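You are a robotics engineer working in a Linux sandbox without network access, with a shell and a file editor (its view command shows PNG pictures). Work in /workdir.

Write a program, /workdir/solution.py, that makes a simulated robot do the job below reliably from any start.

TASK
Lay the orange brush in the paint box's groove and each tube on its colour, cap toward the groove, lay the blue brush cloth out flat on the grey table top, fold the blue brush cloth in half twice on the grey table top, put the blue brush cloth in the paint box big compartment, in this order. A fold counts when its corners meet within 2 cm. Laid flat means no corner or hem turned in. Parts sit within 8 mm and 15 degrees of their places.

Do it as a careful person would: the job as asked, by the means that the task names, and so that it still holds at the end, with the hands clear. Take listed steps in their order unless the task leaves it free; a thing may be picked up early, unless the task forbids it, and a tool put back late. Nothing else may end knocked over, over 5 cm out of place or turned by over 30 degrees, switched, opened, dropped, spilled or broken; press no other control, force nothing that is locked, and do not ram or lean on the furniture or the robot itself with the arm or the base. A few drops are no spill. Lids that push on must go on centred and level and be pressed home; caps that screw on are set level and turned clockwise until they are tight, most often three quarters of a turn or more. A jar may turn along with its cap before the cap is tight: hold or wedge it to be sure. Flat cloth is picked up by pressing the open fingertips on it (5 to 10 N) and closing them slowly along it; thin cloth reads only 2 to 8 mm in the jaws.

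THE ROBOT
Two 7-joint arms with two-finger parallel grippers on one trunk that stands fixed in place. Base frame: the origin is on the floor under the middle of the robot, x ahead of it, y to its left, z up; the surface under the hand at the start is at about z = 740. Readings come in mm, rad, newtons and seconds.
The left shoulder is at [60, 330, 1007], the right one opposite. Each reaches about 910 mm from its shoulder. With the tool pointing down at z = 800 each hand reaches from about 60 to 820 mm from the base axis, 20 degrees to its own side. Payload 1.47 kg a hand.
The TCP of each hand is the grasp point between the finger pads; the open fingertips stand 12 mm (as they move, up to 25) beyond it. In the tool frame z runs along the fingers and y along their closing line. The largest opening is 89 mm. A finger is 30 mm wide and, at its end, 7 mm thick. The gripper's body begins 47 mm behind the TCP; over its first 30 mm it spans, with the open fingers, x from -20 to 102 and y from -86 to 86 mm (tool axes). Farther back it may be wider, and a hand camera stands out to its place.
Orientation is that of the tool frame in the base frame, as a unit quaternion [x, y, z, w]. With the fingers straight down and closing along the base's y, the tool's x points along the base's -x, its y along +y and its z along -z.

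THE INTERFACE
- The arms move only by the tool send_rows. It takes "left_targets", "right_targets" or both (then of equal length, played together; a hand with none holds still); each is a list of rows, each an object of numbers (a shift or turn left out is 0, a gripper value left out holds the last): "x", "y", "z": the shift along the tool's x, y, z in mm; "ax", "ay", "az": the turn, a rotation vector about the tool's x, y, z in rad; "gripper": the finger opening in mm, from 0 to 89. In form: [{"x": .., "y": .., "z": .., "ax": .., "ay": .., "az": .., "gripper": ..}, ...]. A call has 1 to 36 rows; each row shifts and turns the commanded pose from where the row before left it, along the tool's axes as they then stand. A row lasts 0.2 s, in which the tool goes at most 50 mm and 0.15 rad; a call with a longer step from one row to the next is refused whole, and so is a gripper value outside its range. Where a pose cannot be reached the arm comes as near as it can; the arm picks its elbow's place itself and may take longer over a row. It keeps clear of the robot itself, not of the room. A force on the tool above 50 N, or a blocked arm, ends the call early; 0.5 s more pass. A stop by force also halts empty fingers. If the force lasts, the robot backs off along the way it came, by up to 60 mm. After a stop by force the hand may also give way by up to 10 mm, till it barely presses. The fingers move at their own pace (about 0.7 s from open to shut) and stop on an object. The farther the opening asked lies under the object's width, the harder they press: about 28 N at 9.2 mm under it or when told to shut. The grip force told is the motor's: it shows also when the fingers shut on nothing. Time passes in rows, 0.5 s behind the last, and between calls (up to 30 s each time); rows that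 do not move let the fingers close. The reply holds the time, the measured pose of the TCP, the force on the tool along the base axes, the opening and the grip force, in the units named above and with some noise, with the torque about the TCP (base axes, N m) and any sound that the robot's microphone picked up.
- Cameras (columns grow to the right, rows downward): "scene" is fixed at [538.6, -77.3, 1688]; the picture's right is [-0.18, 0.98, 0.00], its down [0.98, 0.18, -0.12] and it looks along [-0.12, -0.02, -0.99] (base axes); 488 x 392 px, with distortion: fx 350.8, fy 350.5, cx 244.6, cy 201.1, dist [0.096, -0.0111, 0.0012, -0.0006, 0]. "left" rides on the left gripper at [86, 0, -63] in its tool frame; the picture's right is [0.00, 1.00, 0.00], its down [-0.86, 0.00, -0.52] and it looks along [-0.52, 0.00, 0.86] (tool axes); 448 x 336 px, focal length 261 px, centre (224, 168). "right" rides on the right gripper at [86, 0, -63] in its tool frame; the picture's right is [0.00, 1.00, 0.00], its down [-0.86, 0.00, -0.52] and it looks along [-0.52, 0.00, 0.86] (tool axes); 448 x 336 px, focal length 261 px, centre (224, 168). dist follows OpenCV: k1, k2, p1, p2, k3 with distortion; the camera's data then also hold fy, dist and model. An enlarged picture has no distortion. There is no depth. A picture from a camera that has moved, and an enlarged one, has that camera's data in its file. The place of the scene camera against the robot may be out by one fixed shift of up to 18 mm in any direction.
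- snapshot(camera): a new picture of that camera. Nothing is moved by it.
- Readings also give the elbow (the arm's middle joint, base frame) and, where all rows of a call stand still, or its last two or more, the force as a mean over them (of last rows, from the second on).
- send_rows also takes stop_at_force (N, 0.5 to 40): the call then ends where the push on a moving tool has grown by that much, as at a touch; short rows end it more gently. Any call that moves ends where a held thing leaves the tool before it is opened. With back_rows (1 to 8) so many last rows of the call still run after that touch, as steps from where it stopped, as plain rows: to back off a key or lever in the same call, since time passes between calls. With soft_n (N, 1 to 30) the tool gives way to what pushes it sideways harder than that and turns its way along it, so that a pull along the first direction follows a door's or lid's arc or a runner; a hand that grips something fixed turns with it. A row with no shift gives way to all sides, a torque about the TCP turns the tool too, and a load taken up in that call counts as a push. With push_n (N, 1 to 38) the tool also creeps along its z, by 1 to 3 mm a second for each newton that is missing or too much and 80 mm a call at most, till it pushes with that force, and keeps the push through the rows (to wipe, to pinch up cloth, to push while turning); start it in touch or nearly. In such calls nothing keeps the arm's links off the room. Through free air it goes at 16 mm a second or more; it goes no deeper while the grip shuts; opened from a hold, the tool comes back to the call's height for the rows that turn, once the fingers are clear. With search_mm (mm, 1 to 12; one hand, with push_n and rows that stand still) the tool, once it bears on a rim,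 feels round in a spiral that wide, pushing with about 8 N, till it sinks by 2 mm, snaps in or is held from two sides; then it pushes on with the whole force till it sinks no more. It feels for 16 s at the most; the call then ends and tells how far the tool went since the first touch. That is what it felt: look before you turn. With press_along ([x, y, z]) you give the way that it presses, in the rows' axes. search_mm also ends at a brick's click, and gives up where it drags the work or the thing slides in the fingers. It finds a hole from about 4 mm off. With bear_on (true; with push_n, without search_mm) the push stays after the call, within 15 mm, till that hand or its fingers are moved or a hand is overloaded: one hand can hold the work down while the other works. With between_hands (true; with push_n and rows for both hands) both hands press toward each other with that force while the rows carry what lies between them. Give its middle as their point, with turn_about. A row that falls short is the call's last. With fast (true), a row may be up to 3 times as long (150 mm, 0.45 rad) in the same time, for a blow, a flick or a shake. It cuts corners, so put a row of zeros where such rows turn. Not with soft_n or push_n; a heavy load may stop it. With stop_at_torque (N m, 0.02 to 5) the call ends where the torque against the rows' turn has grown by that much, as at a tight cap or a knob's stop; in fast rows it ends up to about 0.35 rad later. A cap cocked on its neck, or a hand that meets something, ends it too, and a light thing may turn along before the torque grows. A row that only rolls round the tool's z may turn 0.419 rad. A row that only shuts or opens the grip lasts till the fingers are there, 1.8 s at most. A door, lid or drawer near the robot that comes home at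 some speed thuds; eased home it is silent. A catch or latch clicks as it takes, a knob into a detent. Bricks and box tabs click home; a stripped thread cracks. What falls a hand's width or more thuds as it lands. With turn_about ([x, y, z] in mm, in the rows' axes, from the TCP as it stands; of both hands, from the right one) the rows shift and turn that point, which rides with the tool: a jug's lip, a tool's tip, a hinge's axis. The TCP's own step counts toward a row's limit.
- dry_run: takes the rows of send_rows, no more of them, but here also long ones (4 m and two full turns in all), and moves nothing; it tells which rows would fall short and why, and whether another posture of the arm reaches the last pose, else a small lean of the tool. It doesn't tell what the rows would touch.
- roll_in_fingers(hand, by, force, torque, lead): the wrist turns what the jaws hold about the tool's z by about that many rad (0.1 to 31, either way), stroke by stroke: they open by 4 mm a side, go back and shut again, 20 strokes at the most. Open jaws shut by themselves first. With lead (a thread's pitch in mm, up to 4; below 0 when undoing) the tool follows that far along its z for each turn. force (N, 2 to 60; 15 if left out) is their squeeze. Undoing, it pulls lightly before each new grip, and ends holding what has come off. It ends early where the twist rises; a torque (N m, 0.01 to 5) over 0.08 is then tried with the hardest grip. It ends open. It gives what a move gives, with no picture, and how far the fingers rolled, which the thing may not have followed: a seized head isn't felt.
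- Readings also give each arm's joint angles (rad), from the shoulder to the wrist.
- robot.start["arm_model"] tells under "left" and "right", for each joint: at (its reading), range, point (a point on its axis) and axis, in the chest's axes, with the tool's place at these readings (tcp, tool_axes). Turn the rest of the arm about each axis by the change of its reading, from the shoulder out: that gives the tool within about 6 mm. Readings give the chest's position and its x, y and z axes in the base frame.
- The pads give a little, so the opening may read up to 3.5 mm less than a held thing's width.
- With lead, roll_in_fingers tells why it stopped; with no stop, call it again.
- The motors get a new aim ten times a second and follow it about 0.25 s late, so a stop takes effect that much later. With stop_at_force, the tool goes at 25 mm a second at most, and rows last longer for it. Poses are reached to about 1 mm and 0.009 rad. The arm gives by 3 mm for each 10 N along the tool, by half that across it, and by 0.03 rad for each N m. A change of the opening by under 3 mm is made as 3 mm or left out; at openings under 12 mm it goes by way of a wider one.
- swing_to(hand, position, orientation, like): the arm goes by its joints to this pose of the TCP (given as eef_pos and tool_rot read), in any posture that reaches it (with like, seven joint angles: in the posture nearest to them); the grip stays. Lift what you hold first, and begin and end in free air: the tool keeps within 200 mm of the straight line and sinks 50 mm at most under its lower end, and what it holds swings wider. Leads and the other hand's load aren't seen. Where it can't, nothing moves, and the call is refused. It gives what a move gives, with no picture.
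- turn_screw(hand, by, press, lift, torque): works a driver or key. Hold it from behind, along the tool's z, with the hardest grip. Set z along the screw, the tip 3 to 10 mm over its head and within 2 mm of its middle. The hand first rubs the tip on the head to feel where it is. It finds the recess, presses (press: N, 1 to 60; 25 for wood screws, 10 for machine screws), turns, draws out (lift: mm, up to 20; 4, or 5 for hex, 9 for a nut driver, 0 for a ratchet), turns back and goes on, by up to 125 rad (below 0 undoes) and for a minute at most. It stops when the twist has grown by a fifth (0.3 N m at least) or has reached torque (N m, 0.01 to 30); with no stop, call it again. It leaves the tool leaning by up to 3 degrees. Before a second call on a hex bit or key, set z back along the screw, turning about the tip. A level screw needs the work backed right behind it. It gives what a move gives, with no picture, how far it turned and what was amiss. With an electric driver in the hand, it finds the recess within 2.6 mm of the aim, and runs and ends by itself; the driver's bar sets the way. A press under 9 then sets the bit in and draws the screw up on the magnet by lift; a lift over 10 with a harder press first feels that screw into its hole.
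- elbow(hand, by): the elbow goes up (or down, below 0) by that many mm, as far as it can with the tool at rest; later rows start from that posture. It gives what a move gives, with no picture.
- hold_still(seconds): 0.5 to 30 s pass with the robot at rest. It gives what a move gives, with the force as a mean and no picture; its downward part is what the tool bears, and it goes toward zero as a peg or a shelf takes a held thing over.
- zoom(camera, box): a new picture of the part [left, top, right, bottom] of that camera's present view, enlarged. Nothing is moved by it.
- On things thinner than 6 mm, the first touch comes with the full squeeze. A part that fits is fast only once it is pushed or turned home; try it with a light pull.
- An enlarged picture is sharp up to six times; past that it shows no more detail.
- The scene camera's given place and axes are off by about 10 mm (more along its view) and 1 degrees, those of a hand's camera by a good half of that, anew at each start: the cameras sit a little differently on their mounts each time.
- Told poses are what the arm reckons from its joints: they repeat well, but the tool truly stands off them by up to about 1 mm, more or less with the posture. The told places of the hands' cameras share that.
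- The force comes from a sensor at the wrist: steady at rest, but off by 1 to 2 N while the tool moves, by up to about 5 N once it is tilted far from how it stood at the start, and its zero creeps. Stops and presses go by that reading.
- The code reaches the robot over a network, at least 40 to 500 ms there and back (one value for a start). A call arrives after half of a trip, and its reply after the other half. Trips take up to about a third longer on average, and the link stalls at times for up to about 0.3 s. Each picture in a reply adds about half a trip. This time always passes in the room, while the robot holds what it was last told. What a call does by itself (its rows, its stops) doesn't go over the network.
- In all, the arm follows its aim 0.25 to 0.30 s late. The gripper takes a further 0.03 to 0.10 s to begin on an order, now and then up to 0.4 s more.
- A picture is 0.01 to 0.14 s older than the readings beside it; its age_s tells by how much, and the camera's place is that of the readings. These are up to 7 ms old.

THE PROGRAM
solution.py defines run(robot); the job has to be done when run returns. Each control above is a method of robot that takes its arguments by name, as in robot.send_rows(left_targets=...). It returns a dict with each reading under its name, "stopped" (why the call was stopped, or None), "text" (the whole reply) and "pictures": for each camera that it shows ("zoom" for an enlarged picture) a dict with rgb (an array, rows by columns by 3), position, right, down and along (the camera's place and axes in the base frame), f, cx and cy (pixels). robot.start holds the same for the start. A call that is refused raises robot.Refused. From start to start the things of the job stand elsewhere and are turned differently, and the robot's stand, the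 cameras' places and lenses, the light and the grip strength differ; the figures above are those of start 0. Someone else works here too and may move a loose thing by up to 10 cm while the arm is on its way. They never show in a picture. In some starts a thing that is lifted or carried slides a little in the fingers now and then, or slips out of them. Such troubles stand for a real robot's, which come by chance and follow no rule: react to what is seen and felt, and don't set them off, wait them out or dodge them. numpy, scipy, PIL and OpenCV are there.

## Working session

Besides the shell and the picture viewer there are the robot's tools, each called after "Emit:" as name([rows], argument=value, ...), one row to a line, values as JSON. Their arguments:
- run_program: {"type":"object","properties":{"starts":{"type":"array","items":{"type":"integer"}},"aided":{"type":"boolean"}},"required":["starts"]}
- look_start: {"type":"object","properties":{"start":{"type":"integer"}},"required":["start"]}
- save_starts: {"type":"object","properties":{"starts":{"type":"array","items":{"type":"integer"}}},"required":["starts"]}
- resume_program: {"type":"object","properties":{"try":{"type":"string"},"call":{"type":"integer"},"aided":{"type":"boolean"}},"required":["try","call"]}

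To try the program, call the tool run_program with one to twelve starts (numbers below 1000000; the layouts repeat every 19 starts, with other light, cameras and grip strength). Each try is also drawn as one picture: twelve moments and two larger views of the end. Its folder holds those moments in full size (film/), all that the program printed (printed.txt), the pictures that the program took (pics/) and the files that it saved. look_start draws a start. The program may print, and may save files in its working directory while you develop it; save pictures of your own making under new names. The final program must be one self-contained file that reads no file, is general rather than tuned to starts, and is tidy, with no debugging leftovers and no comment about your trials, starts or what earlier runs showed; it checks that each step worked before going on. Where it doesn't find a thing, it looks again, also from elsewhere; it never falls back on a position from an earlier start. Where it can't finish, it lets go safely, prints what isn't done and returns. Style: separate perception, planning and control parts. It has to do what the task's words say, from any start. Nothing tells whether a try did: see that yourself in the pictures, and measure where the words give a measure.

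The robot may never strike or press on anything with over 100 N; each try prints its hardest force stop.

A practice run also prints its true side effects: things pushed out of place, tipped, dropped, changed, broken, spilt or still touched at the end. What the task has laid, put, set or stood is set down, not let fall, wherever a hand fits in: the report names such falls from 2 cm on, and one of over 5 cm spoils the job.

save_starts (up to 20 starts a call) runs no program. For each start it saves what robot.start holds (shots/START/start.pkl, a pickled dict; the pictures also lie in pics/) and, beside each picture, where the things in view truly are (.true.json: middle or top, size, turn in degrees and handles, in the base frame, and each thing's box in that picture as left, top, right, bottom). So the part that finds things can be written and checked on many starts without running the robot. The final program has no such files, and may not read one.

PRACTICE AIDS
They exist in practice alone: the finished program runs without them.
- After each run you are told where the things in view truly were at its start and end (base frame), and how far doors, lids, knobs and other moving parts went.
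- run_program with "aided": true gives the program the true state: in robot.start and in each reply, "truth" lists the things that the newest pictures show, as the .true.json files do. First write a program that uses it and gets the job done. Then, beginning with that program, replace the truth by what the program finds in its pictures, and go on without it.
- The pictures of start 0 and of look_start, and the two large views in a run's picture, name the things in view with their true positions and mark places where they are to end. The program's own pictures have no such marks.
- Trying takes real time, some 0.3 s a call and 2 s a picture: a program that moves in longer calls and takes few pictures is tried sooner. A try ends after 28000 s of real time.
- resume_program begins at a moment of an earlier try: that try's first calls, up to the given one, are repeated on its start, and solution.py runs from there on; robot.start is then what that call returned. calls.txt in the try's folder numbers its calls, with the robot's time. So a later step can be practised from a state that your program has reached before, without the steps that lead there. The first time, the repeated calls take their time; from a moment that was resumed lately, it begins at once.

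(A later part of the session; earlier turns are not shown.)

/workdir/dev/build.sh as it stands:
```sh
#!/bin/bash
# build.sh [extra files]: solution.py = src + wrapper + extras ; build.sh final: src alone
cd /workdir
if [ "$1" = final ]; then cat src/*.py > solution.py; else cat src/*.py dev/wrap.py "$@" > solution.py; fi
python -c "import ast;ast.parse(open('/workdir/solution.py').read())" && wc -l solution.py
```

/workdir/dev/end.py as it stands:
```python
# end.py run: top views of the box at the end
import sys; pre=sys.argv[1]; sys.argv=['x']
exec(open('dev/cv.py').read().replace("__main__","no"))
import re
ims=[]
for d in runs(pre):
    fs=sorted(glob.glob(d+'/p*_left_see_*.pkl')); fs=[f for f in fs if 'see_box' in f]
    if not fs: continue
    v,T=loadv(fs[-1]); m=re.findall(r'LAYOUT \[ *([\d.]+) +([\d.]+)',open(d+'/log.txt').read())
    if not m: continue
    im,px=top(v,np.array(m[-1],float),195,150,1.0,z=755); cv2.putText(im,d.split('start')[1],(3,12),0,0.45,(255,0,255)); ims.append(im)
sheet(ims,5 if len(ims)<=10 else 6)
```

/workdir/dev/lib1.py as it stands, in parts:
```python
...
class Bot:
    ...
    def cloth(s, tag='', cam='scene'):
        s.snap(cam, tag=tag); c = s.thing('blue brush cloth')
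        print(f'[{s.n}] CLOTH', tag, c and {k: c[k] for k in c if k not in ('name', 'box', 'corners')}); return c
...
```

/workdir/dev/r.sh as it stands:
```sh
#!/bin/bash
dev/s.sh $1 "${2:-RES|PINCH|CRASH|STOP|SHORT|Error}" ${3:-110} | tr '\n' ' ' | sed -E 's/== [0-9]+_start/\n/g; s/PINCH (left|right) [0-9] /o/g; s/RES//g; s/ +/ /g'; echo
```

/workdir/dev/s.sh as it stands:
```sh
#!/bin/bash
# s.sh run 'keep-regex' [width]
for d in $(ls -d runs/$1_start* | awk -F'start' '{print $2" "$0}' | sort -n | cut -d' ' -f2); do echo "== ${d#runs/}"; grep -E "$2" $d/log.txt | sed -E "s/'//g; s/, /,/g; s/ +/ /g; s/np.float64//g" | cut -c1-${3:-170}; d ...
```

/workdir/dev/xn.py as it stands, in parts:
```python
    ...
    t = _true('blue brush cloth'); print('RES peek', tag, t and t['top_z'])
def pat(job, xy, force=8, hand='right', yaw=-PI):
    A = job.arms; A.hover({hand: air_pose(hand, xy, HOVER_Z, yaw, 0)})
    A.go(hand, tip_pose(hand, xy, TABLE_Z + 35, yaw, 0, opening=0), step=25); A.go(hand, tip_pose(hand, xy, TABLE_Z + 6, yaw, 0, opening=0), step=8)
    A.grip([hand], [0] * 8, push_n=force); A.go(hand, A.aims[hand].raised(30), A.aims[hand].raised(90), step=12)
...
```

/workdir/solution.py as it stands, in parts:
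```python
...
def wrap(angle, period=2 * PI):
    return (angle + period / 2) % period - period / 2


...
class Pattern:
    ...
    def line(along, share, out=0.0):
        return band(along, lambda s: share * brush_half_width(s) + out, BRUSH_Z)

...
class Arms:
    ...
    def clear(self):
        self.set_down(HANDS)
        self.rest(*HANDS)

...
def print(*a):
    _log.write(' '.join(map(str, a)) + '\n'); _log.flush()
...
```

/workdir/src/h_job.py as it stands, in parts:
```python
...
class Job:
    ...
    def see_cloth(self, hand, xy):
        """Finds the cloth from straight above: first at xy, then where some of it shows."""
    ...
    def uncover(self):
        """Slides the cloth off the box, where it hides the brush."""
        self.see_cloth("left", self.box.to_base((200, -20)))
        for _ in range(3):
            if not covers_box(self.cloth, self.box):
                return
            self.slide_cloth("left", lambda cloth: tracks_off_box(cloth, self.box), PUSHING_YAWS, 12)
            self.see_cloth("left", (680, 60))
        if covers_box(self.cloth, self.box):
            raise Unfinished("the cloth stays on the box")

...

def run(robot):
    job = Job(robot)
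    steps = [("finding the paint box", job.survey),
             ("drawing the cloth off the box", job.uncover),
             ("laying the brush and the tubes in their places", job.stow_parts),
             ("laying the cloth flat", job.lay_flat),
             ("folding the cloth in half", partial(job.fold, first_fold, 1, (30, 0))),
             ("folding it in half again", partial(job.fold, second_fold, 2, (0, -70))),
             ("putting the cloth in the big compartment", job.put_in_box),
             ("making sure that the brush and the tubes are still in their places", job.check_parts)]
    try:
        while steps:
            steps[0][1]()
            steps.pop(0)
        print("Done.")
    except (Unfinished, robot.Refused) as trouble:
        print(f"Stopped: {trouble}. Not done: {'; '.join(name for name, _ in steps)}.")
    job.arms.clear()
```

View /workdir/v/a.png

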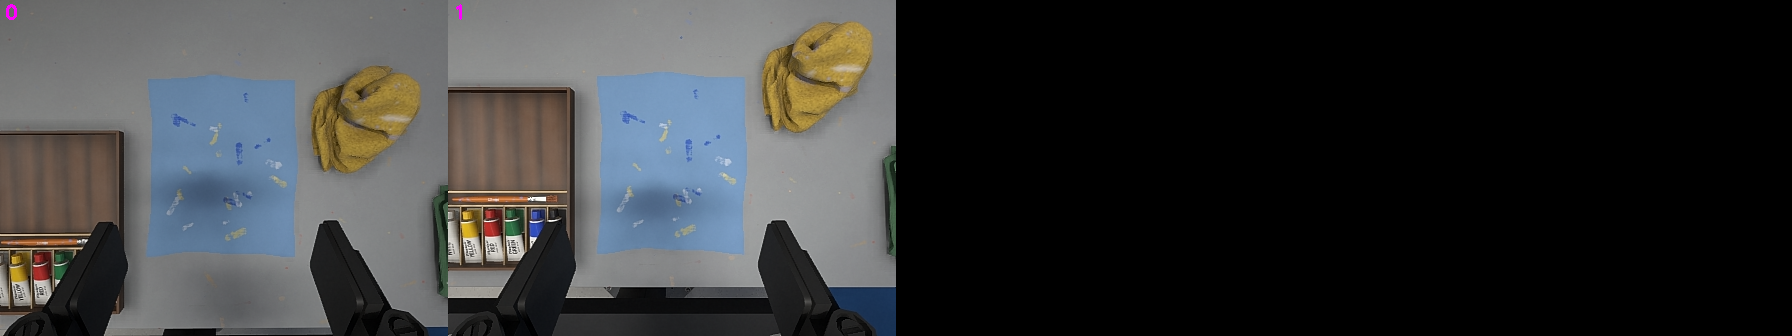

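```bash
cd /workdir && tail -8 runs/053_start326/log.txt | cut -c1-160; sed -i 's/^def pat(job/def patx(job/' dev/xn.py; cat dev/x11.py; sed -n '/^def slide/,$p' /dev/null; cat runs/048_start329/printed.txt | head
```

```text
    return Handling(pinch, way, out + pat(hand, goal + 4 * ahead + 7 * unit(middle - held), pinch.yaw))
                                      ~~~^^^^^^^^^^^^^^^^^^^^^^^^^^^^^^^^^^^^^^^^^^^^^^^^^^^^^^^^^^^^^
  File "solution.py", line 1742, in pat
    A = job.arms; A.hover({hand: air_pose(hand, xy, HOVER_Z, yaw, 0)})
        ^^^^^^^^
AttributeError: 'str' object has no attribute 'arms'

END t 394.7
import random
_lay = Arms.lay
DROPS = [0]
def lay(self, hand, plan):
    R = RNG[0]
    if DROPS[0] < 5 and R.random() < 0.45:
        DROPS[0] += 1; sh = R.uniform(0.1, 0.95); print('NOTE drop at', round(sh, 2))
        self.go(hand, *([plan.way[0].toward(plan.way[1], sh / 0.6)] if sh < 0.6 else [plan.way[1], plan.way[1].toward(plan.way[2], (sh - 0.6) / 0.4)]), step=30)
        self.let_go(hand, max(self.opening(hand), plan.width) + 4.5)
    else: _lay(self, hand, plan)
Arms.lay = lay
RNG = []
for _n in ('transfer', 'nudge'):
    def _w(f, n):
        def g(self, name, layout, **k):
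            attempt = self.misses[name]; r = f(self, name, layout, **k)
            if r: print('NOTE did', n, name, attempt, k)
            return r
        return g
    setattr(Job, _n, _w(getattr(Job, _n), _n))
def experiment(robot):
    RNG.append(random.Random(int(robot.start['left_eef_pos'][0] * 10)))
    job = Job(robot); job.survey(); job.uncover()
    try: job.stow_parts()
    finally: job.arms.clear()
```

```bash
cd /workdir && dev/build.sh dev/x11.py
```

```text
1703 solution.py
```

Emit:
run_program(starts=[332,333,334,335,336,337], aided=true)

```text
start 332: the program ran to its end; ended at 500 s after 181 calls; force stops 0; side effects: none; picture: runs/054_start332/film.png
truly, at the start (base frame, mm): white small tube middle [548.0, 246.0, 754.0], turned -90.0 degrees; yellow small tube middle [444.0, 114.0, 754.0], turned 90.0 degrees; red small tube middle [548.0, 115.0, 754.0], turned 90.0 degrees; green small tube middle [444.0, 246.0, 754.0], turned -90.0 degrees; blue small tube middle [496.0, 114.0, 754.0], turned 90.0 degrees; black small tube middle [496.0, 246.0, 754.0], turned -90.0 degrees; blue brush cloth middle [726.0, 151.0, 746.0], its own corners [[528.0, 278.0, 756.0], [560.0, -6.0, 741.0], [920.0, 25.0, 741.0], [879.0, 325.0, 741.0]], 100% lying open; grey table top top [573.0, -270.0, 740.0], turned 90.0 degrees; paint box big compartment top [512.0, 180.0, 746.0], turned -90.0 degrees; canvas key middle [493.0, 419.0, 759.0], turned -180.0 degrees; canvas key middle [441.0, 419.0, 759.0], turned -180.0 degrees; paint box middle [438.0, 180.0, 753.0], turned -90.0 degrees; canvas key middle [493.0, 499.0, 759.0], turned -180.0 degrees; key rest middle [415.0, 455.0, 748.0], turned -90.0 degrees; canvas key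 middle [441.0, 499.0, 759.0], turned -180.0 degrees; canvas key middle [337.0, 419.0, 759.0], turned -180.0 degrees
truly, at the end (base frame, mm): white small tube middle [324.0, 284.0, 754.0], turned -6.0 degrees; yellow small tube middle [324.0, 245.0, 754.0], turned 1.0 degrees; red small tube middle [325.0, 204.0, 754.0], turned 1.0 degrees; green small tube middle [324.0, 160.0, 754.0], turned -1.0 degrees; blue small tube middle [324.0, 116.0, 754.0], turned -1.0 degrees; black small tube middle [323.0, 75.0, 754.0], turned 5.0 degrees; orange brush middle [399.0, 180.0, 752.0], turned -91.0 degrees; blue brush cloth middle [832.0, 81.0, 728.0], its own corners [[663.0, 239.0, 741.0], [658.0, -64.0, 741.0], [933.0, -65.0, 652.0], [933.0, 231.0, 652.0]], 80% lying open; grey table top top [573.0, -270.0, 740.0], turned 90.0 degrees; paint box big compartment top [512.0, 181.0, 746.0], turned -90.0 degrees; canvas key middle [337.0, 499.0, 759.0], turned -180.0 degrees; canvas key middle [389.0, 499.0, 759.0], turned -180.0 degrees; folded t-shirt middle [385.0, -693.0, 771.0], turned -89.0 degrees; canvas key middle [441.0, 499.0, 759.0], turned -180.0 degrees; canvas key middle [337.0, 419.0, 759.0], turned -180.0 degrees; canvas key middle [389.0, 419.0, 759.0], turned -180.0 degrees

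start 333: the program ran to its end; ended at 341 s after 147 calls; force stops 0; side effects: none; picture: runs/054_start333/film.png
truly, at the start (base frame, mm): white small tube middle [548.0, 246.0, 754.0], turned -90.0 degrees; yellow small tube middle [444.0, 114.0, 754.0], turned 90.0 degrees; red small tube middle [548.0, 114.0, 754.0], turned 90.0 degrees; green small tube middle [444.0, 246.0, 754.0], turned -90.0 degrees; blue small tube middle [496.0, 114.0, 754.0], turned 90.0 degrees; black small tube middle [496.0, 246.0, 754.0], turned -90.0 degrees; orange brush middle [589.0, 180.0, 752.0], turned -90.0 degrees; blue brush cloth middle [764.0, 137.0, 744.0], its own corners [[617.0, 311.0, 760.0], [573.0, 24.0, 748.0], [930.0, -21.0, 741.0], [923.0, 273.0, 741.0]], 94% lying open; grey table top top [573.0, -270.0, 740.0], turned 90.0 degrees; paint box big compartment top [512.0, 180.0, 746.0], turned -90.0 degrees; canvas key middle [441.0, 419.0, 759.0], turned -180.0 degrees; canvas key middle [389.0, 419.0, 759.0], turned -180.0 degrees; canvas key middle [493.0, 419.0, 759.0], turned -180.0 degrees; paint box middle [438.0, 180.0, 753.0], turned -90.0 degrees; key rest middle [415.0, 455.0, 748.0], turned -90.0 degrees; canvas key middle [441.0, 499.0, 759.0], turned 180.0 degrees
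truly, at the end (base frame, mm): white small tube middle [324.0, 286.0, 754.0], turned 1.0 degrees; yellow small tube middle [324.0, 243.0, 754.0], turned -2.0 degrees; red small tube middle [325.0, 201.0, 754.0], turned 1.0 degrees; green small tube middle [325.0, 159.0, 754.0], turned 0.0 degrees; blue small tube middle [325.0, 116.0, 754.0], turned 3.0 degrees; black small tube middle [326.0, 76.0, 754.0], turned 6.0 degrees; orange brush middle [399.0, 177.0, 752.0], turned -90.0 degrees; blue brush cloth middle [810.0, 102.0, 746.0], its own corners [[642.0, 238.0, 741.0], [669.0, -60.0, 741.0], [940.0, -26.0, 741.0], [916.0, 271.0, 741.0]], 79% lying open; grey table top top [573.0, -270.0, 740.0], turned 90.0 degrees; paint box big compartment top [512.0, 180.0, 746.0], turned -90.0 degrees; canvas key middle [337.0, 499.0, 759.0], turned 180.0 degrees; canvas key middle [389.0, 499.0, 759.0], turned 180.0 degrees; folded t-shirt middle [385.0, -693.0, 771.0], turned -89.0 degrees; canvas key middle [441.0, 499.0, 759.0], turned 180.0 degrees; canvas key middle [337.0, 419.0, 759.0], turned -180.0 degrees; canvas key middle [389.0, 419.0, 759.0], turned -180.0 degrees

start 334: the program ran to its end; ended at 555 s after 219 calls; force stops 0; side effects: none; picture: runs/054_start334/film.png
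truly, at the start (base frame, mm): white small tube middle [548.0, 246.0, 754.0], turned -90.0 degrees; yellow small tube middle [444.0, 114.0, 754.0], turned 90.0 degrees; red small tube middle [548.0, 115.0, 754.0], turned 90.0 degrees; green small tube middle [444.0, 246.0, 754.0], turned -90.0 degrees; blue small tube middle [496.0, 114.0, 754.0], turned 90.0 degrees; black small tube middle [496.0, 246.0, 754.0], turned -90.0 degrees; orange brush middle [589.0, 181.0, 752.0], turned -90.0 degrees; blue brush cloth middle [758.0, 189.0, 745.0], its own corners [[555.0, 305.0, 762.0], [613.0, 12.0, 763.0], [921.0, 68.0, 741.0], [907.0, 366.0, 741.0]], 96% lying open; grey table top top [573.0, -270.0, 740.0], turned 90.0 degrees; paint box big compartment top [512.0, 180.0, 746.0], turned -90.0 degrees; canvas key middle [441.0, 419.0, 759.0], turned -180.0 degrees; canvas key middle [493.0, 419.0, 759.0], turned -180.0 degrees; canvas key middle [389.0, 419.0, 759.0], turned -180.0 degrees; paint box middle [438.0, 180.0, 753.0], turned -90.0 degrees; canvas key middle [337.0, 419.0, 759.0], turned -180.0 degrees; key rest middle [415.0, 455.0, 748.0], turned -90.0 degrees
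truly, at the end (base frame, mm): white small tube middle [323.0, 286.0, 754.0], turned -4.0 degrees; yellow small tube middle [324.0, 244.0, 754.0], turned 0.0 degrees; red small tube middle [325.0, 203.0, 754.0], turned 3.0 degrees; green small tube middle [323.0, 157.0, 754.0], turned 1.0 degrees; blue small tube middle [324.0, 118.0, 754.0], turned 4.0 degrees; black small tube middle [324.0, 73.0, 754.0], turned 4.0 degrees; orange brush middle [398.0, 179.0, 752.0], turned -90.0 degrees; blue brush cloth middle [829.0, 72.0, 730.0], its own corners [[669.0, 228.0, 741.0], [649.0, -68.0, 741.0], [937.0, -76.0, 668.0], [931.0, 216.0, 652.0]], 79% lying open; grey table top top [573.0, -270.0, 740.0], turned 90.0 degrees; paint box big compartment top [512.0, 180.0, 746.0], turned -90.0 degrees; canvas key middle [337.0, 499.0, 759.0], turned -180.0 degrees; canvas key middle [389.0, 499.0, 759.0], turned -180.0 degrees; folded t-shirt middle [385.0, -693.0, 771.0], turned -89.0 degrees; canvas key middle [441.0, 499.0, 759.0], turned -180.0 degrees; canvas key middle [337.0, 419.0, 759.0], turned -180.0 degrees; canvas key middle [389.0, 419.0, 759.0], turned -180.0 degrees

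start 335: the program ran to its end; ended at 418 s after 172 calls; force stops 0; side effects: none; picture: runs/054_start335/film.png
truly, at the start (base frame, mm): white small tube middle [548.0, 246.0, 754.0], turned -90.0 degrees; yellow small tube middle [444.0, 114.0, 754.0], turned 90.0 degrees; red small tube middle [548.0, 114.0, 754.0], turned 90.0 degrees; green small tube middle [444.0, 246.0, 754.0], turned -90.0 degrees; blue small tube middle [496.0, 114.0, 754.0], turned 90.0 degrees; black small tube middle [496.0, 246.0, 754.0], turned -90.0 degrees; blue brush cloth middle [730.0, 127.0, 746.0], its own corners [[560.0, 292.0, 754.0], [538.0, 3.0, 741.0], [897.0, -32.0, 741.0], [912.0, 270.0, 741.0]], 100% lying open; grey table top top [573.0, -270.0, 740.0], turned 90.0 degrees; paint box big compartment top [512.0, 180.0, 746.0], turned -90.0 degrees; paint box middle [438.0, 180.0, 753.0], turned -90.0 degrees; canvas key middle [441.0, 419.0, 759.0], turned -180.0 degrees; canvas key middle [389.0, 419.0, 759.0], turned -180.0 degrees; canvas key middle [493.0, 419.0, 759.0], turned -180.0 degrees; canvas key middle [337.0, 419.0, 759.0], turned -180.0 degrees; key rest middle [415.0, 455.0, 748.0], turned -90.0 degrees; canvas key middle [441.0, 499.0, 759.0], turned 180.0 degrees
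truly, at the end (base frame, mm): white small tube middle [327.0, 287.0, 754.0], turned 0.0 degrees; yellow small tube middle [325.0, 245.0, 754.0], turned -1.0 degrees; red small tube middle [325.0, 201.0, 754.0], turned 0.0 degrees; green small tube middle [323.0, 156.0, 754.0], turned 1.0 degrees; blue small tube middle [324.0, 114.0, 754.0], turned 1.0 degrees; black small tube middle [323.0, 74.0, 754.0], turned 3.0 degrees; orange brush middle [398.0, 181.0, 752.0], turned -90.0 degrees; blue brush cloth middle [807.0, 77.0, 744.0], its own corners [[656.0, 221.0, 741.0], [672.0, -82.0, 741.0], [949.0, -37.0, 723.0], [895.0, 250.0, 741.0]], 77% lying open; grey table top top [573.0, -270.0, 740.0], turned 90.0 degrees; paint box big compartment top [512.0, 180.0, 746.0], turned -90.0 degrees; canvas key middle [337.0, 499.0, 759.0], turned 180.0 degrees; canvas key middle [389.0, 499.0, 759.0], turned 180.0 degrees; canvas key middle [441.0, 499.0, 759.0], turned 180.0 degrees; folded t-shirt middle [385.0, -693.0, 771.0], turned -89.0 degrees; canvas key middle [337.0, 419.0, 759.0], turned -180.0 degrees; canvas key middle [389.0, 419.0, 759.0], turned -180.0 degrees

start 336: the program ran to its end; ended at 512 s after 209 calls; force stops 0; side effects: none; picture: runs/054_start336/film.png
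truly, at the start (base frame, mm): white small tube middle [548.0, 246.0, 754.0], turned -90.0 degrees; yellow small tube middle [444.0, 114.0, 754.0], turned 90.0 degrees; red small tube middle [548.0, 115.0, 754.0], turned 90.0 degrees; green small tube middle [444.0, 246.0, 754.0], turned -90.0 degrees; blue small tube middle [496.0, 114.0, 754.0], turned 90.0 degrees; black small tube middle [496.0, 246.0, 754.0], turned -90.0 degrees; blue brush cloth middle [715.0, 199.0, 747.0], its own corners [[534.0, 343.0, 739.0], [535.0, 58.0, 749.0], [889.0, 47.0, 741.0], [891.0, 349.0, 741.0]], 100% lying open; grey table top top [573.0, -270.0, 740.0], turned 90.0 degrees; paint box big compartment top [512.0, 180.0, 746.0], turned -90.0 degrees; canvas key middle [493.0, 419.0, 759.0], turned -180.0 degrees; canvas key middle [441.0, 419.0, 759.0], turned -180.0 degrees; canvas key middle [493.0, 499.0, 759.0], turned -180.0 degrees; canvas key middle [389.0, 419.0, 759.0], turned -180.0 degrees; canvas key middle [441.0, 499.0, 759.0], turned -180.0 degrees; key rest middle [415.0, 455.0, 748.0], turned -90.0 degrees; canvas key middle [389.0, 499.0, 759.0], turned -180.0 degrees
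truly, at the end (base frame, mm): white small tube middle [307.0, 288.0, 754.0], turned 0.0 degrees; yellow small tube middle [306.0, 243.0, 754.0], turned -2.0 degrees; red small tube middle [308.0, 203.0, 754.0], turned 2.0 degrees; green small tube middle [307.0, 158.0, 754.0], turned 0.0 degrees; blue small tube middle [307.0, 115.0, 754.0], turned 0.0 degrees; black small tube middle [307.0, 76.0, 754.0], turned 4.0 degrees; orange brush middle [380.0, 180.0, 752.0], turned -89.0 degrees; blue brush cloth middle [835.0, 94.0, 727.0], its own corners [[668.0, 255.0, 741.0], [661.0, -47.0, 741.0], [930.0, -56.0, 651.0], [932.0, 242.0, 650.0]], 80% lying open; grey table top top [573.0, -270.0, 740.0], turned 90.0 degrees; paint box big compartment top [494.0, 182.0, 746.0], turned -89.0 degrees; canvas key middle [337.0, 499.0, 759.0], turned -180.0 degrees; canvas key middle [389.0, 499.0, 759.0], turned -180.0 degrees; folded t-shirt middle [385.0, -693.0, 771.0], turned -89.0 degrees; canvas key middle [441.0, 499.0, 759.0], turned -180.0 degrees; canvas key middle [337.0, 419.0, 759.0], turned -180.0 degrees; canvas key middle [389.0, 419.0, 759.0], turned -180.0 degrees

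start 337: the program ran to its end; ended at 471 s after 179 calls; force stops 0; side effects: none; picture: runs/054_start337/film.png
truly, at the start (base frame, mm): white small tube middle [548.0, 246.0, 754.0], turned -90.0 degrees; yellow small tube middle [444.0, 114.0, 754.0], turned 90.0 degrees; red small tube middle [548.0, 115.0, 754.0], turned 90.0 degrees; green small tube middle [444.0, 246.0, 754.0], turned -90.0 degrees; blue small tube middle [496.0, 114.0, 754.0], turned 90.0 degrees; black small tube middle [496.0, 246.0, 754.0], turned -90.0 degrees; blue brush cloth middle [734.0, 163.0, 746.0], its own corners [[571.0, 338.0, 769.0], [539.0, 44.0, 770.0], [892.0, -7.0, 741.0], [924.0, 294.0, 741.0]], 100% lying open; grey table top top [573.0, -270.0, 740.0], turned 90.0 degrees; paint box big compartment top [512.0, 180.0, 746.0], turned -90.0 degrees; canvas key middle [441.0, 419.0, 759.0], turned -180.0 degrees; canvas key middle [389.0, 419.0, 759.0], turned -180.0 degrees; canvas key middle [493.0, 419.0, 759.0], turned -180.0 degrees; canvas key middle [337.0, 419.0, 759.0], turned -180.0 degrees; key rest middle [415.0, 455.0, 748.0], turned -90.0 degrees; canvas key middle [441.0, 499.0, 759.0], turned -180.0 degrees; paint box middle [438.0, 180.0, 753.0], turned -90.0 degrees
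truly, at the end (base frame, mm): white small tube middle [324.0, 286.0, 754.0], turned -4.0 degrees; yellow small tube middle [324.0, 244.0, 754.0], turned 1.0 degrees; red small tube middle [325.0, 203.0, 754.0], turned 1.0 degrees; green small tube middle [323.0, 158.0, 754.0], turned 0.0 degrees; blue small tube middle [324.0, 115.0, 754.0], turned -1.0 degrees; black small tube middle [328.0, 74.0, 754.0], turned 0.0 degrees; orange brush middle [396.0, 181.0, 752.0], turned -90.0 degrees; blue brush cloth middle [810.0, 100.0, 744.0], its own corners [[668.0, 253.0, 741.0], [668.0, -46.0, 741.0], [949.0, -9.0, 718.0], [890.0, 270.0, 741.0]], 76% lying open; grey table top top [573.0, -270.0, 740.0], turned 90.0 degrees; paint box big compartment top [512.0, 180.0, 746.0], turned -90.0 degrees; canvas key middle [337.0, 499.0, 759.0], turned -180.0 degrees; canvas key middle [389.0, 499.0, 759.0], turned -180.0 degrees; canvas key middle [441.0, 499.0, 759.0], turned -180.0 degrees; folded t-shirt middle [385.0, -693.0, 771.0], turned -89.0 degrees; canvas key middle [337.0, 419.0, 759.0], turned -180.0 degrees; canvas key middle [389.0, 419.0, 759.0], turned -180.0 degrees
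```

```bash
cd /workdir && dev/r.sh 054 'NOTE|CRASH|Stopped|Done|Unfinished' | sed 's/NOTE //g; s/did transfer/T/g; s/ {}//g'; python dev/end.py 054
```

```text
332 drop at 0.67 T brush 0 drop at 0.26 T black 0 unconfirmed black T black 0 unconfirmed black drop at 0.19 T black 1 drop at 0.12 T black 0 T black 0 drop at 0.15 T white 0 T white 0 T blue 0 T yellow 0 T brush 0 T red 0 T green 0 
333 not still there right T brush 0 T black 0 drop at 0.78 T white 0 T white 0 T blue 0 drop at 0.48 T yellow 0 T yellow 0 T red 0 T green 0 
334 T brush 0 T brush 1 T black 0 T white 0 T blue 0 drop at 0.26 T yellow 0 T yellow 0 T red 0 drop at 0.63 T green 0 drop at 0.54 T green 0 T green 0 drop at 0.65 T brush 2 drop at 0.13 T brush 0 T brush 0 T brush 0 
335 drop at 0.86 T brush 0 drop at 0.39 T black 0 T black 0 drop at 0.71 T white 0 drop at 0.57 T white 0 T white 0 T blue 0 T yellow 0 T red 0 T green 0 T brush 0 {crowding: 8.0} T brush 1 
336 drop at 0.8 T brush 0 T black 0 drop at 0.84 T white 0 T white 0 drop at 0.93 T blue 0 T blue 0 drop at 0.41 T yellow 0 T yellow 0 T brush 0 T brush 1 T red 0 drop at 0.53 T green 0 unconfirmed green T green 0 unconfirmed green T green 1 T brush 2 T brush 0 
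337 not still there left T brush 0 T brush 1 drop at 0.9 T black 0 drop at 0.36 T white 0 T white 0 T blue 0 T yellow 0 drop at 0.54 T yellow 1 T yellow 0 T red 0 drop at 0.18 T green 0 T green 0 did nudge black 0 
```

View /workdir/v/a.png

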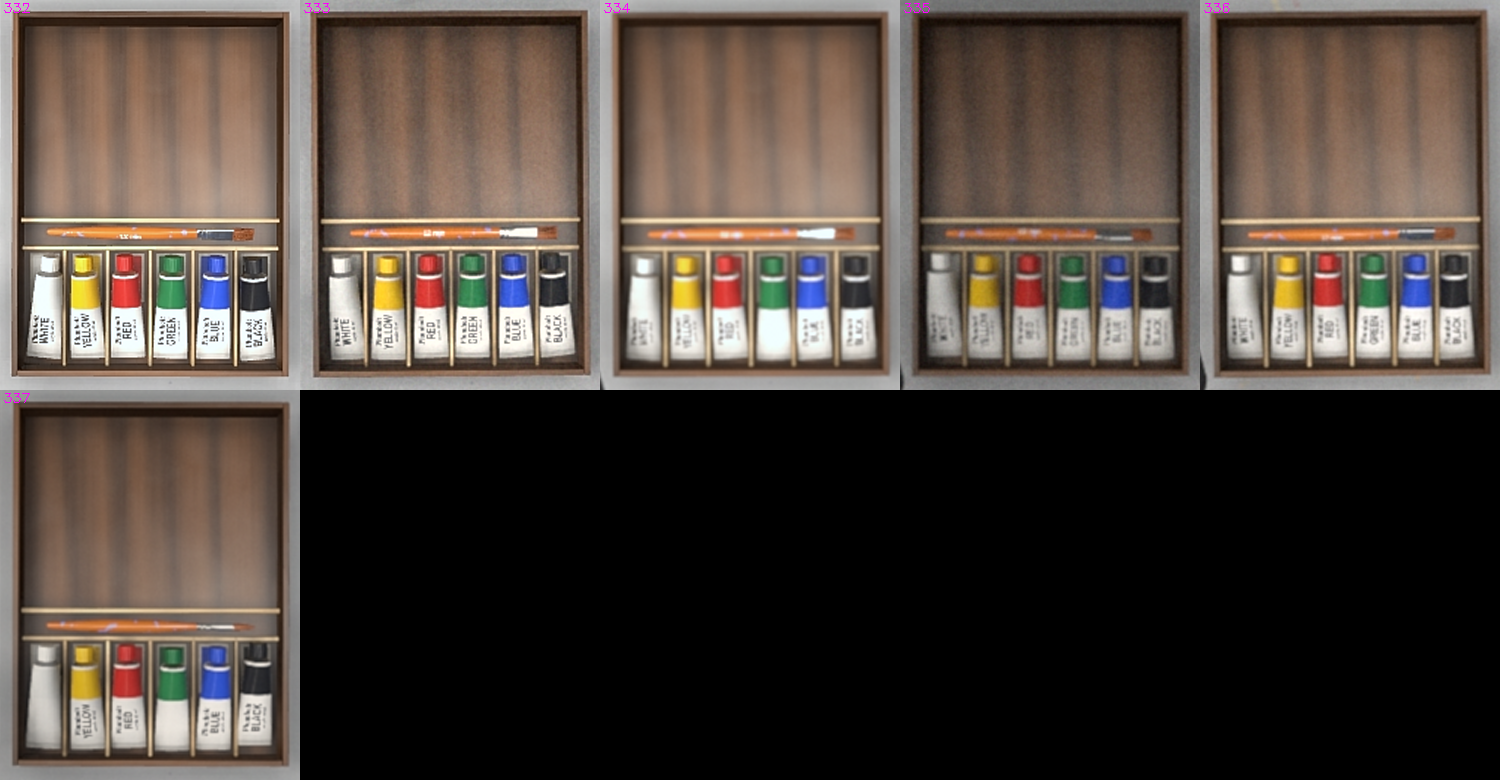

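```bash
cd /workdir && grep -E 'LAYOUT|NOTE|STOP|SHORT' runs/054_start336/log.txt | sed -E 's/ e\[[^]]*\]//g; s/(red|yellow|white|blue|black):[^ ]+ ?//g' | cut -c1-110 | tail -22; for s in 334 337; do echo == $s; awk '/LAYOUT/{n++} n==1||n==2' runs/054_start$s/log.txt | sed -E 's/ e\[[^]]*\]//g; s/(red|yellow|white|blue|black|green):[^ ]+ ?//g; s/ j=.*//' | cut -c1-130 | head -16; done
```

```text
   STOP stopped in row 6 (left hand): the force on the tool changed by as much as was asked; the commanded pos
NOTE did transfer brush 0 {}
LAYOUT [437.7 179.4] -0.1 green:[445,246],-90 brush:[421,177],-90
   STOP stopped in row 6 (left hand): the force on the tool changed by as much as was asked; the commanded pos
NOTE did transfer brush 1 {}
LAYOUT [437.8 179.6] -0.1 green:[445,246],-90 brush:[422,177],-90
NOTE did transfer red 0 {}
LAYOUT [438.  180.2] -0.0 green:[445,246],-90 brush:[423,178],-90
NOTE drop at 0.53
NOTE did transfer green 0 {}
LAYOUT [438. 180.] 0.0 green:[356,167],13 brush:[422,178],-90
NOTE unconfirmed green
NOTE did transfer green 0 {}
LAYOUT [438. 180.] 0.0 green:[356,168],13 brush:[422,178],-90
NOTE unconfirmed green
NOTE did transfer green 1 {}
LAYOUT [437.8 179.9] -0.0 green:[325,157],-2 brush:[422,178],-90
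   STOP stopped in row 3 (left hand): the held thing left the tool; the commanded pose is now the measured one
NOTE did transfer brush 2 {}
LAYOUT [419.6 180.8] 0.6 green:[308,157],-0 brush:[417,179],-90
NOTE did transfer brush 0 {}
LAYOUT [419.9 181. ] 0.6 green:[308,158],-0 brush:[381,180],-90
== 334
LAYOUT [436.5 180.3] 0.1 brush:[588,184],-91
[53] t=154.1 move/travel/hover l [581.9, 183.8, 869.1] F=[-0.2, 0.0, 0.0] o=89.0
[54] PIC left transfer-g-stow_parts
[55] t=156.3 move/go/take l [581.3, 183.8, 796.1] F=[-0.5, 0.2, 0.3] o=19.5
[56] t=158.4 move/go/take l [582.4, 183.7, 781.1] F=[-0.2, 0.3, 0.3] o=19.5
   STOP stopped in row 6 (left hand): the force on the tool changed by as much as was asked; the commanded pose now lies on the ro
[57] t=159.5 move/go/take l [582.0, 184.1, 819.1] F=[-0.4, 0.0, -0.1] o=19.5
NOTE did transfer brush 0 {}
[58] t=164.1 move/travel/look_down l [370.8, 180.3, 1051.7] F=[0.0, 0.1, -0.3] o=89.0
[59] PIC left see_box-see_layout-stow_parts
LAYOUT [436.3 180. ] 0.2 brush:[587,183],-91
[60] t=176.6 move/travel/hover l [583.1, 183.2, 869.5] F=[0.0, 0.3, 0.1] o=89.0
[61] PIC left transfer-g-stow_parts
[62] t=178.9 move/go/take l [581.6, 183.8, 796.5] F=[-0.2, -0.1, 0.2] o=19.5
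[63] t=181.0 move/go/take l [581.9, 184.0, 781.3] F=[0.0, 0.0, 0.7] o=19.8
   STOP stopped in row 6 (left hand): the force on the tool changed by as much as was asked; the commanded pose now lies on the ro
== 337
LAYOUT [435.3 180.1] -0.1 brush:[587,182],-91
[40] t=121.5 move/travel/hover l [582.3, 183.2, 869.3] F=[0.0, -0.1, 0.0] o=88.8
[41] PIC left transfer-g-stow_parts
[42] t=123.8 move/go/take l [582.0, 183.2, 795.3] F=[0.0, 0.2, -0.2] o=19.6
[43] t=125.9 move/go/take l [582.4, 183.5, 780.4] F=[0.3, -0.2, -0.8] o=19.6
   STOP stopped in row 6 (left hand): the force on the tool changed by as much as was asked; the commanded pose now lies on the ro
[44] t=127.2 move/go/take l [581.7, 182.4, 819.0] F=[0.3, 0.3, -0.7] o=19.6
NOTE did transfer brush 0 {}
[45] t=131.8 move/travel/look_down l [368.2, 179.9, 1050.9] F=[0.0, 0.0, -0.9] o=88.8
[46] PIC left see_box-see_layout-stow_parts
LAYOUT [435.4 180.1] -0.1 brush:[584,181],-89
[47] t=144.4 move/travel/hover l [581.6, 180.7, 869.4] F=[0.3, 0.5, -0.2] o=88.8
[48] PIC left transfer-g-stow_parts
[49] t=146.9 move/go/take l [580.0, 180.9, 795.8] F=[0.0, 0.2, -0.5] o=20.4
[50] t=148.9 move/go/take l [580.5, 181.1, 774.5] F=[0.3, 0.2, -0.3] o=20.4
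[51] t=150.7 grip/take/transfer l [580.5, 181.0, 774.6] F=[0.2, 0.0, -0.2] o=12.0
```

```bash
cd /workdir && cp -r src old_src_054 && python - <<'EOF'
p='src/h_job.py'
s=open(p).read()
s=s.replace('self.see_cloth("left", (680, 60))','self.see_cloth("left", self.cloth.centre + (90, -70))')
old=s[s.index("def run(robot):"):]
new='''def run(robot):
    """Does the steps in their order. Whatever stops them, the hands let go and what is left undone is named."""
    job = Job(robot)
    steps = [("finding the paint box", job.survey),
             ("drawing the cloth off the box", job.uncover),
             ("laying the brush and the tubes in their places", job.stow_parts),
             ("laying the cloth flat", job.lay_flat),
             ("folding the cloth in half", partial(job.fold, first_fold, 1, (30, 0))),
             ("folding it in half again", partial(job.fold, second_fold, 2, (0, -70))),
             ("putting the cloth in the big compartment", job.put_in_box),
             ("making sure that the brush and the tubes are still in their places", job.check_parts)]
    for done, (_, step) in enumerate(steps):
        try:
            step()
        except Exception as trouble:
            print(f"Stopped: {trouble}. Not done: {'; '.join(name for name, _ in steps[done:])}.")
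            break
    else:
        print("Done.")
    job.arms.clear()
'''
s=s.replace(old,new)
open(p,'w').write(s)
EOF
dev/build.sh final && python - <<'EOF'
import ast,re,builtins
src=open('/workdir/solution.py').read(); t=ast.parse(src)
names=[n.id for n in ast.walk(t) if isinstance(n,ast.Name) and isinstance(n.ctx,ast.Load)]+[n.attr for n in ast.walk(t) if isinstance(n,ast.Attribute)]
defs=[n.name for n in ast.walk(t) if isinstance(n,(ast.FunctionDef,ast.ClassDef))]+[x.id for n in t.body if isinstance(n,ast.Assign) for tg in n.targets for x in ast.walk(tg) if isinstance(x,ast.Name)]
print('unused',[d for d in defs if d not in names and not d.startswith('__')])
print('long',[(i+1,len(l)) for i,l in enumerate(src.split('\n')) if len(l)>135])
print('blank runs',[src[:m.start()].count('\n') for m in re.finditer(r'\n{4,}',src)])
print(re.findall(r'open\(|truth|pickle|import .*',src))
EOF
grep -n -B3 -A2 '^# ====\|^# ----' solution.py | grep -c .
```

```text
1596 solution.py
unused []
long [(210, 136), (212, 138), (550, 142), (974, 143), (1102, 138), (1194, 137)]
blank runs []
['import math', 'import Counter', 'import suppress', 'import cached_property, partial', 'import NamedTuple', 'import cv2', 'import numpy as np', 'import ndimage, optimize', 'import Rotation']
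79
```

```bash
cd /workdir && awk 'length>120{n++} length>130{m++} END{print n, m}' solution.py; python -c "import black" 2>&1 | tail -1; for f in src/*.py; do awk -v f=$f 'length>124{print f":"NR":"$0}' $f; done | sed 's/src\///'
```

```text
53 12
ModuleNotFoundError: No module named 'black'
b_view.py:80:            return ramp(-value, -110, -70) * ramp(-(self.rgb[..., 0] - self.rgb[..., 2]), -14, -5) * ramp(-saturation, -0.6, -0.4)
b_view.py:82:            return ramp(-abs(hue - 211), -22, -14) * ramp(saturation, 0.06, 0.3) * ramp(-saturation, -0.62, -0.52) * ramp(value, 45, 70)
b_view.py:84:        return ramp(-abs(wrap(hue - middle, 360)), -1.4 * tolerance, -0.7 * tolerance) * ramp(saturation, low, high) * ramp(value, 25, 50)
b_view.py:151:        """The best place near a given one. A line beside the thing can pass for its edge, so places beside are tried too."""
b_view.py:159:            return optimize.minimize(cost, p, method="Nelder-Mead", options={"initial_simplex": simplex, "xatol": 0.1, "fatol": 1.0}).x
c_box.py:52:    ring = np.vstack([grid(-u - np.arange(15, 30, 3), np.arange(-v, v, 3)), grid(np.arange(-u, 0, 3), -v - np.arange(15, 70, 3))])
c_box.py:149:    misfit = max(abs(label_errors(view, box, seen)).mean() if len(seen[0]) > 1 else np.inf for view, seen in zip(views, labels))
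d_parts.py:28:                 ("pale", np.vstack([edge(sleeve, -2.5), edge(cap, -2.5)]), np.vstack([edge(sleeve, 4.5), edge(cap, 8.0)]), 0.7),
e_cloth.py:20:        corners = np.array([hull[np.linalg.norm(hull - p, axis=1).argmin()] for p in cv2.boxPoints(cv2.minAreaRect(hull.astype(np.float32)))])
e_cloth.py:32:            points = self.rim[(own[:, 0] > 15) & (own[:, 0] < 85) & (abs(own[:, 1]) < 0.8 * own[:, 0]) & (abs(own[:, 1]) < 35)]
e_cloth.py:75:        """Whether the parts of the outline that another view shows lie where they did. Its edges may be raised by so much."""
e_cloth.py:81:            inner, outer = (np.array([at(hem + way * inward, TABLE_Z + up) for up in (1, raised)]) for way in (slack, -slack))
f_plan.py:132:    return place.to_base(np.vstack([np.c_[along, share * part_section(name, along)[1]] for share in np.linspace(-0.7, 0.7, 5)]))
f_plan.py:177:        return np.max([box_height(self.box, points)] + [self.top(name, points) for name in self.parts if name != without], 0)
f_plan.py:207:BRUSH_HOLDS = [Hold(along, math.copysign(max(abs(along) - 15, 0), along), 2.5, 2.0) for along in (0, 15, -15, 30, -30, 50, -50)]
f_plan.py:216:    """How a part is taken, carried and laid down. The fingers may stop on something up to slack above the pose of taking."""
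f_plan.py:241:                cost = 0.15 * abs(hold.along - liked[misses % len(liked)]) - 0.5 * play + 0.4 * abs(shift) + max(lack, 0) + lay_cost
f_plan.py:318:    return [sum(math.comb(order, i) * t ** i * (1 - t) ** (order - i) * points[i] for i in range(order + 1)) for t in np.linspace(0, 1, count)]
f_plan.py:322:    """For each hand, a track from a near corner: round the box, then straight toward the robot, which draws the cloth flat."""
f_plan.py:399:        pinch = Pinch(hand, held, ahead, jaw_yaw(ahead, SIDE[hand] * 1.5 * PI), opening=48, at_edge=False, force=7, reads=(1.2, OPEN))
f_plan.py:422:        return tip_pose("right", xy, TABLE_Z + 10 + up, pinch.yaw + 0.12 * share, opening or 6, -0.75 * share * inward, opening)
f_plan.py:446:        return tip_pose(hand, box.to_base((u, v)) - on * back, TABLE_Z + up, yaw + turn + twist, opening or 8, 0.2 * lean * back, opening)
f_plan.py:450:    return {hand: Handling(pinch, way, [pose(u1, v1, 18 + up, 0.12, lean, opening, on) for on, up, lean, opening in WAY_OUT])}
g_control.py:46:            self.reading = self.robot.send_rows(**{f"{hand}_targets": self.rows(part) for hand, part in parts.items()}, **options)
g_control.py:62:            count = max(max(distance(a.p, b.p) / step, (abs(b.yaw - a.yaw) + distance(a.lean, b.lean)) / 0.14) for _, a, b in legs)
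g_control.py:72:        return self.play({hand: [self.aims[hand]] + [self.aims[hand].raised(0.0, o) for o in openings] for hand in hands}, **options)
g_control.py:88:            self.go(hand, Pose(at(xy, here.p[2] + out / 2), here.yaw, here.lean), air_pose(hand, xy, max(here.p[2], TRAVEL_Z), here.yaw))
g_control.py:184:        self.move({hand: [touching(hand, xy, dz[hand]) for xy in track[1:]] for hand, track in tracks.items()}, step, push_n=force)
h_job.py:119:        """Brings the hands over the cloth by plan(cloth) -> (work, poses), and plans anew if it has been moved meanwhile."""
h_job.py:234:        """Makes one more fold, which shifts the cloth's middle by about so much; again if the cloth has stayed as it was."""
```

```bash
cd /workdir && cp solution.py /tmp/before.py && cat > dev/wrap120.py <<'EOF'
import glob,re,textwrap
W=120
def brk(line):
    ind=len(line)-len(line.lstrip()); stack=[]; c=[]; q=None
    for i,ch in enumerate(line):
        if q:
            if ch==q: q=None
            continue
        if ch in '"\'': q=ch; continue
        if ch in '([{': stack.append(i)
        elif ch in ')]}':
            if stack: stack.pop()
        elif ch==' ' and i>ind and i<=W:
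            rest=line[i+1:]; col=stack[-1]+1 if stack else None
            k=0 if rest.startswith('for ') else 1 if line[i-1]==',' and not re.search(r'for [\w, ]*,$',line[:i]) else 1.5 if rest.startswith('if ') else 2 if re.match(r'[+&-] ',rest) else 3 if rest.startswith('* ') else None
            if k is None: continue
            if col is not None and col+len(rest)<=W: c.append((len(stack),k,-i,i,col))
            elif col is None and k>=2: c.append((0.5,k,-i,i,None))
    if not c: return None
    d,k,_,i,col=min(c)
    if col is None:
        m=re.match(r'\s*(return |[\w, ]+ = )',line)
        if not m or i>=W: return None
        return [line[:m.end()]+'('+line[m.end():i],' '*(m.end()+1)+line[i+1:]+')']
    return [line[:i],' '*col+line[i+1:]]
for f in sorted(glob.glob('src/*.py')):
    L=open(f).read().split('\n'); out=[]; i=0
    while i<len(L):
        l=L[i]; s=l.strip(); ind=' '*(len(l)-len(l.lstrip()))
        if s.startswith('"""') and ind:
            j=i
            while not (L[j].rstrip().endswith('"""') and (j>i or len(s)>3)): j+=1
            blk=L[i:j+1]
            out+=textwrap.wrap(' '.join(x.strip() for x in blk),W,initial_indent=ind,subsequent_indent=ind) if max(map(len,blk))>W else blk
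            i=j+1; continue
        if len(l)>W and s.startswith('# '): out+=textwrap.wrap(s[2:],W,initial_indent=ind+'# ',subsequent_indent=ind+'# ')
        elif len(l)>W:
            b=brk(l)
            if b: out+=b
            else: out.append(l); print('LEFT',f,l)
        else: out.append(l)
        i+=1
    open(f,'w').write('\n'.join(out))
EOF
python dev/wrap120.py; dev/build.sh final; python - <<'EOF'
import ast
def norm(p):
    t=ast.parse(open(p).read())
    for n in ast.walk(t):
        if isinstance(n,ast.Constant) and isinstance(n.value,str): n.value=' '.join(n.value.split())
    return ast.dump(t)
print('same',norm('/tmp/before.py')==norm('/workdir/solution.py'))
EOF
diff /tmp/before.py solution.py | grep '^>' | cut -c3-
```

```text
1649 solution.py
same True
            return (ramp(-value, -110, -70) * ramp(-(self.rgb[..., 0] - self.rgb[..., 2]), -14, -5)
                    * ramp(-saturation, -0.6, -0.4))
            return (ramp(-abs(hue - 211), -22, -14) * ramp(saturation, 0.06, 0.3) * ramp(-saturation, -0.62, -0.52)
                    * ramp(value, 45, 70))
        return (ramp(-abs(wrap(hue - middle, 360)), -1.4 * tolerance, -0.7 * tolerance) * ramp(saturation, low, high)
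                * ramp(value, 25, 50))
        maps = {name: cv2.GaussianBlur(np.where(shown, m, np.median(m[shown])), (0, 0), 0.7)
                for name, m in maps.items()}
        """The best place near a given one. A line beside the thing can pass for its edge, so places beside are tried
        too."""
            return optimize.minimize(cost, p, method="Nelder-Mead",
                                     options={"initial_simplex": simplex, "xatol": 0.1, "fatol": 1.0}).x
    ring = np.vstack([grid(-u - np.arange(15, 30, 3), np.arange(-v, v, 3)),
                      grid(np.arange(-u, 0, 3), -v - np.arange(15, 70, 3))])
    ridge = -ndimage.gaussian_filter1d(profiles, 7.0, order=2, mode="nearest")[:, 16:-16] / profiles.mean(1,
                                                                                                          keepdims=True)
    good = (view.sees(track).all(1) & (slant < 0.42) & (ridge[rows, best] > 0.001) & (best > 0)
            & (best < ridge.shape[1] - 1))
    misfit = max(abs(label_errors(view, box, seen)).mean() if len(seen[0]) > 1 else np.inf
                 for view, seen in zip(views, labels))
        return np.vstack([band(along, lambda s: k * tube_half_width(s), lambda s: top(s) - 3 * k)
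                          for k in (0.1, 0.3, 0.5)])
                 ("pale", np.vstack([edge(sleeve, -2.5), edge(cap, -2.5)]),
                  np.vstack([edge(sleeve, 4.5), edge(cap, 8.0)]), 0.7),
    """From a close view, which may not show the part's ends: its place made finer sideways, or None if it is not
    there."""
    """The cloth's outline from above. Corners run near left, near right, far right, far left, as the robot sees
    them."""
        corners = np.array([hull[np.linalg.norm(hull - p, axis=1).argmin()]
                            for p in cv2.boxPoints(cv2.minAreaRect(hull.astype(np.float32)))])
            points = self.rim[(own[:, 0] > 15) & (own[:, 0] < 85) & (abs(own[:, 1]) < 0.8 * own[:, 0])
                              & (abs(own[:, 1]) < 35)]
        """Whether the parts of the outline that another view shows lie where they did. Its edges may be raised by so
        much."""
            inner, outer = (np.array([at(hem + way * inward, TABLE_Z + up) for up in (1, raised)])
                            for way in (slack, -slack))
    """The pose that has the hand's camera that high over a point of the table; at the full lean it looks straight
    down."""
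    return place.to_base(np.vstack([np.c_[along, share * part_section(name, along)[1]]
                                    for share in np.linspace(-0.7, 0.7, 5)]))
    """For points of the plane: where along a part they lie, and the heights of its under and upper side (NaN beside
    it)."""
        """How far above the box's floor a part comes to rest on what is under it, as a function of the place along
        it."""
        return np.max([box_height(self.box, points)]
                      + [self.top(name, points) for name in self.parts if name != without], 0)
BRUSH_HOLDS = [Hold(along, math.copysign(max(abs(along) - 15, 0), along), 2.5, 2.0)
               for along in (0, 15, -15, 30, -30, 50, -50)]
# How much wider than the part the fingers open, and how far off its axis they stand. The brush rolls out of a finger's
# way.
    """How a part is taken, carried and laid down. The fingers may stop on something up to slack above the pose of
    taking."""
    holds, fits, liked = (BRUSH_HOLDS, BRUSH_FITS, (0, 0, 50, -50)) if name == BRUSH else (TUBE_HOLDS, TUBE_FITS,
                                                                                           (16, 55))
                cost = (0.15 * abs(hold.along - liked[misses % len(liked)]) - 0.5 * play + 0.4 * abs(shift)
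                        + max(lack, 0) + lay_cost)
                options.append((cost, grip, tips, spot, max(lay_tips, tips - above + 1.0), play, width,
                                deep + hold.slack))
    """Low, and well inside the box's walls while the hand turns, so that a part that slips neither falls far nor
    out."""
    """(cost, place of the grip, fingertip height): beside a wall a tube is turned a little to make room for a
    finger."""
    """For a part that lies in its own groove or slot but not far enough along: (fingertip track, its height), or
    None."""
    """For each hand, where it presses on the cloth beyond the box and where it slides to, so that the cloth comes
    off."""
        press = (own[near] + hem * max(BOX_HALF[0] + 69 - own[near][0], 25) / hem[0]
                 - SIDE[hand] * 45 * left_of(unit(hem)))
    return [sum(math.comb(order, i) * t ** i * (1 - t) ** (order - i) * points[i] for i in range(order + 1))
            for t in np.linspace(0, 1, count)]
    """For each hand, a track from a near corner: round the box, then straight toward the robot, which draws the cloth
    flat."""
    alone. At an edge, the outer finger stands on the table and pushes all layers against the inner one, which stays
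    put."""
# After a pinched edge has been laid down, the opening fingers go on over it and leave it flat: (ahead, up, lean,
# opening).
        pinch = Pinch(hand, held, ahead, jaw_yaw(ahead, SIDE[hand] * 1.5 * PI), opening=48, at_edge=False, force=7,
                      reads=(1.2, OPEN))
            return tip_pose(hand, goal + on * ahead, TABLE_Z + up, pinch.yaw, opening or 6, -0.4 * lean * ahead,
                            opening)
    pinch = Pinch("right", start, inward, jaw_yaw(inward, -PI), opening=bite + 11, at_edge=True, force=9,
                  reads=(3.0, 9.0))
        return tip_pose("right", xy, TABLE_Z + 10 + up, pinch.yaw + 0.12 * share, opening or 6, -0.75 * share * inward,
                        opening)
        return tip_pose(hand, box.to_base((u, v)) - on * back, TABLE_Z + up, yaw + turn + twist, opening or 8,
                        0.2 * lean * back, opening)
    way = [pose(u0, v0 + 40, 52, -turn), pose(COMPARTMENT_U, -190, 52, -0.3),
           pose(COMPARTMENT_U + 40, v1 - 120, 52, -0.3),
    return {hand: Handling(pinch, way,
                           [pose(u1, v1, 18 + up, 0.12, lean, opening, on) for on, up, lean, opening in WAY_OUT])}
            self.reading = self.robot.send_rows(**{f"{hand}_targets": self.rows(part) for hand, part in parts.items()},
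                                                **options)
            count = max(max(distance(a.p, b.p) / step, (abs(b.yaw - a.yaw) + distance(a.lean, b.lean)) / 0.14)
                        for _, a, b in legs)
        return self.play({hand: [self.aims[hand]] + [self.aims[hand].raised(0.0, o) for o in openings]
                          for hand in hands}, **options)
            self.go(hand, Pose(at(xy, here.p[2] + out / 2), here.yaw, here.lean),
                    air_pose(hand, xy, max(here.p[2], TRAVEL_Z), here.yaw))
        self.move({hand: [touching(hand, xy, dz[hand]) for xy in track[1:]] for hand, track in tracks.items()}, step,
                  push_n=force)
        """Brings the hands over the cloth by plan(cloth) -> (work, poses), and plans anew if it has been moved
        meanwhile."""
        return [name
                for name in order if name not in goals or not sits_at(name, self.parts[name], goals[name], mm, rad)]
        """Makes one more fold, which shifts the cloth's middle by about so much; again if the cloth has stayed as it
        was."""
```

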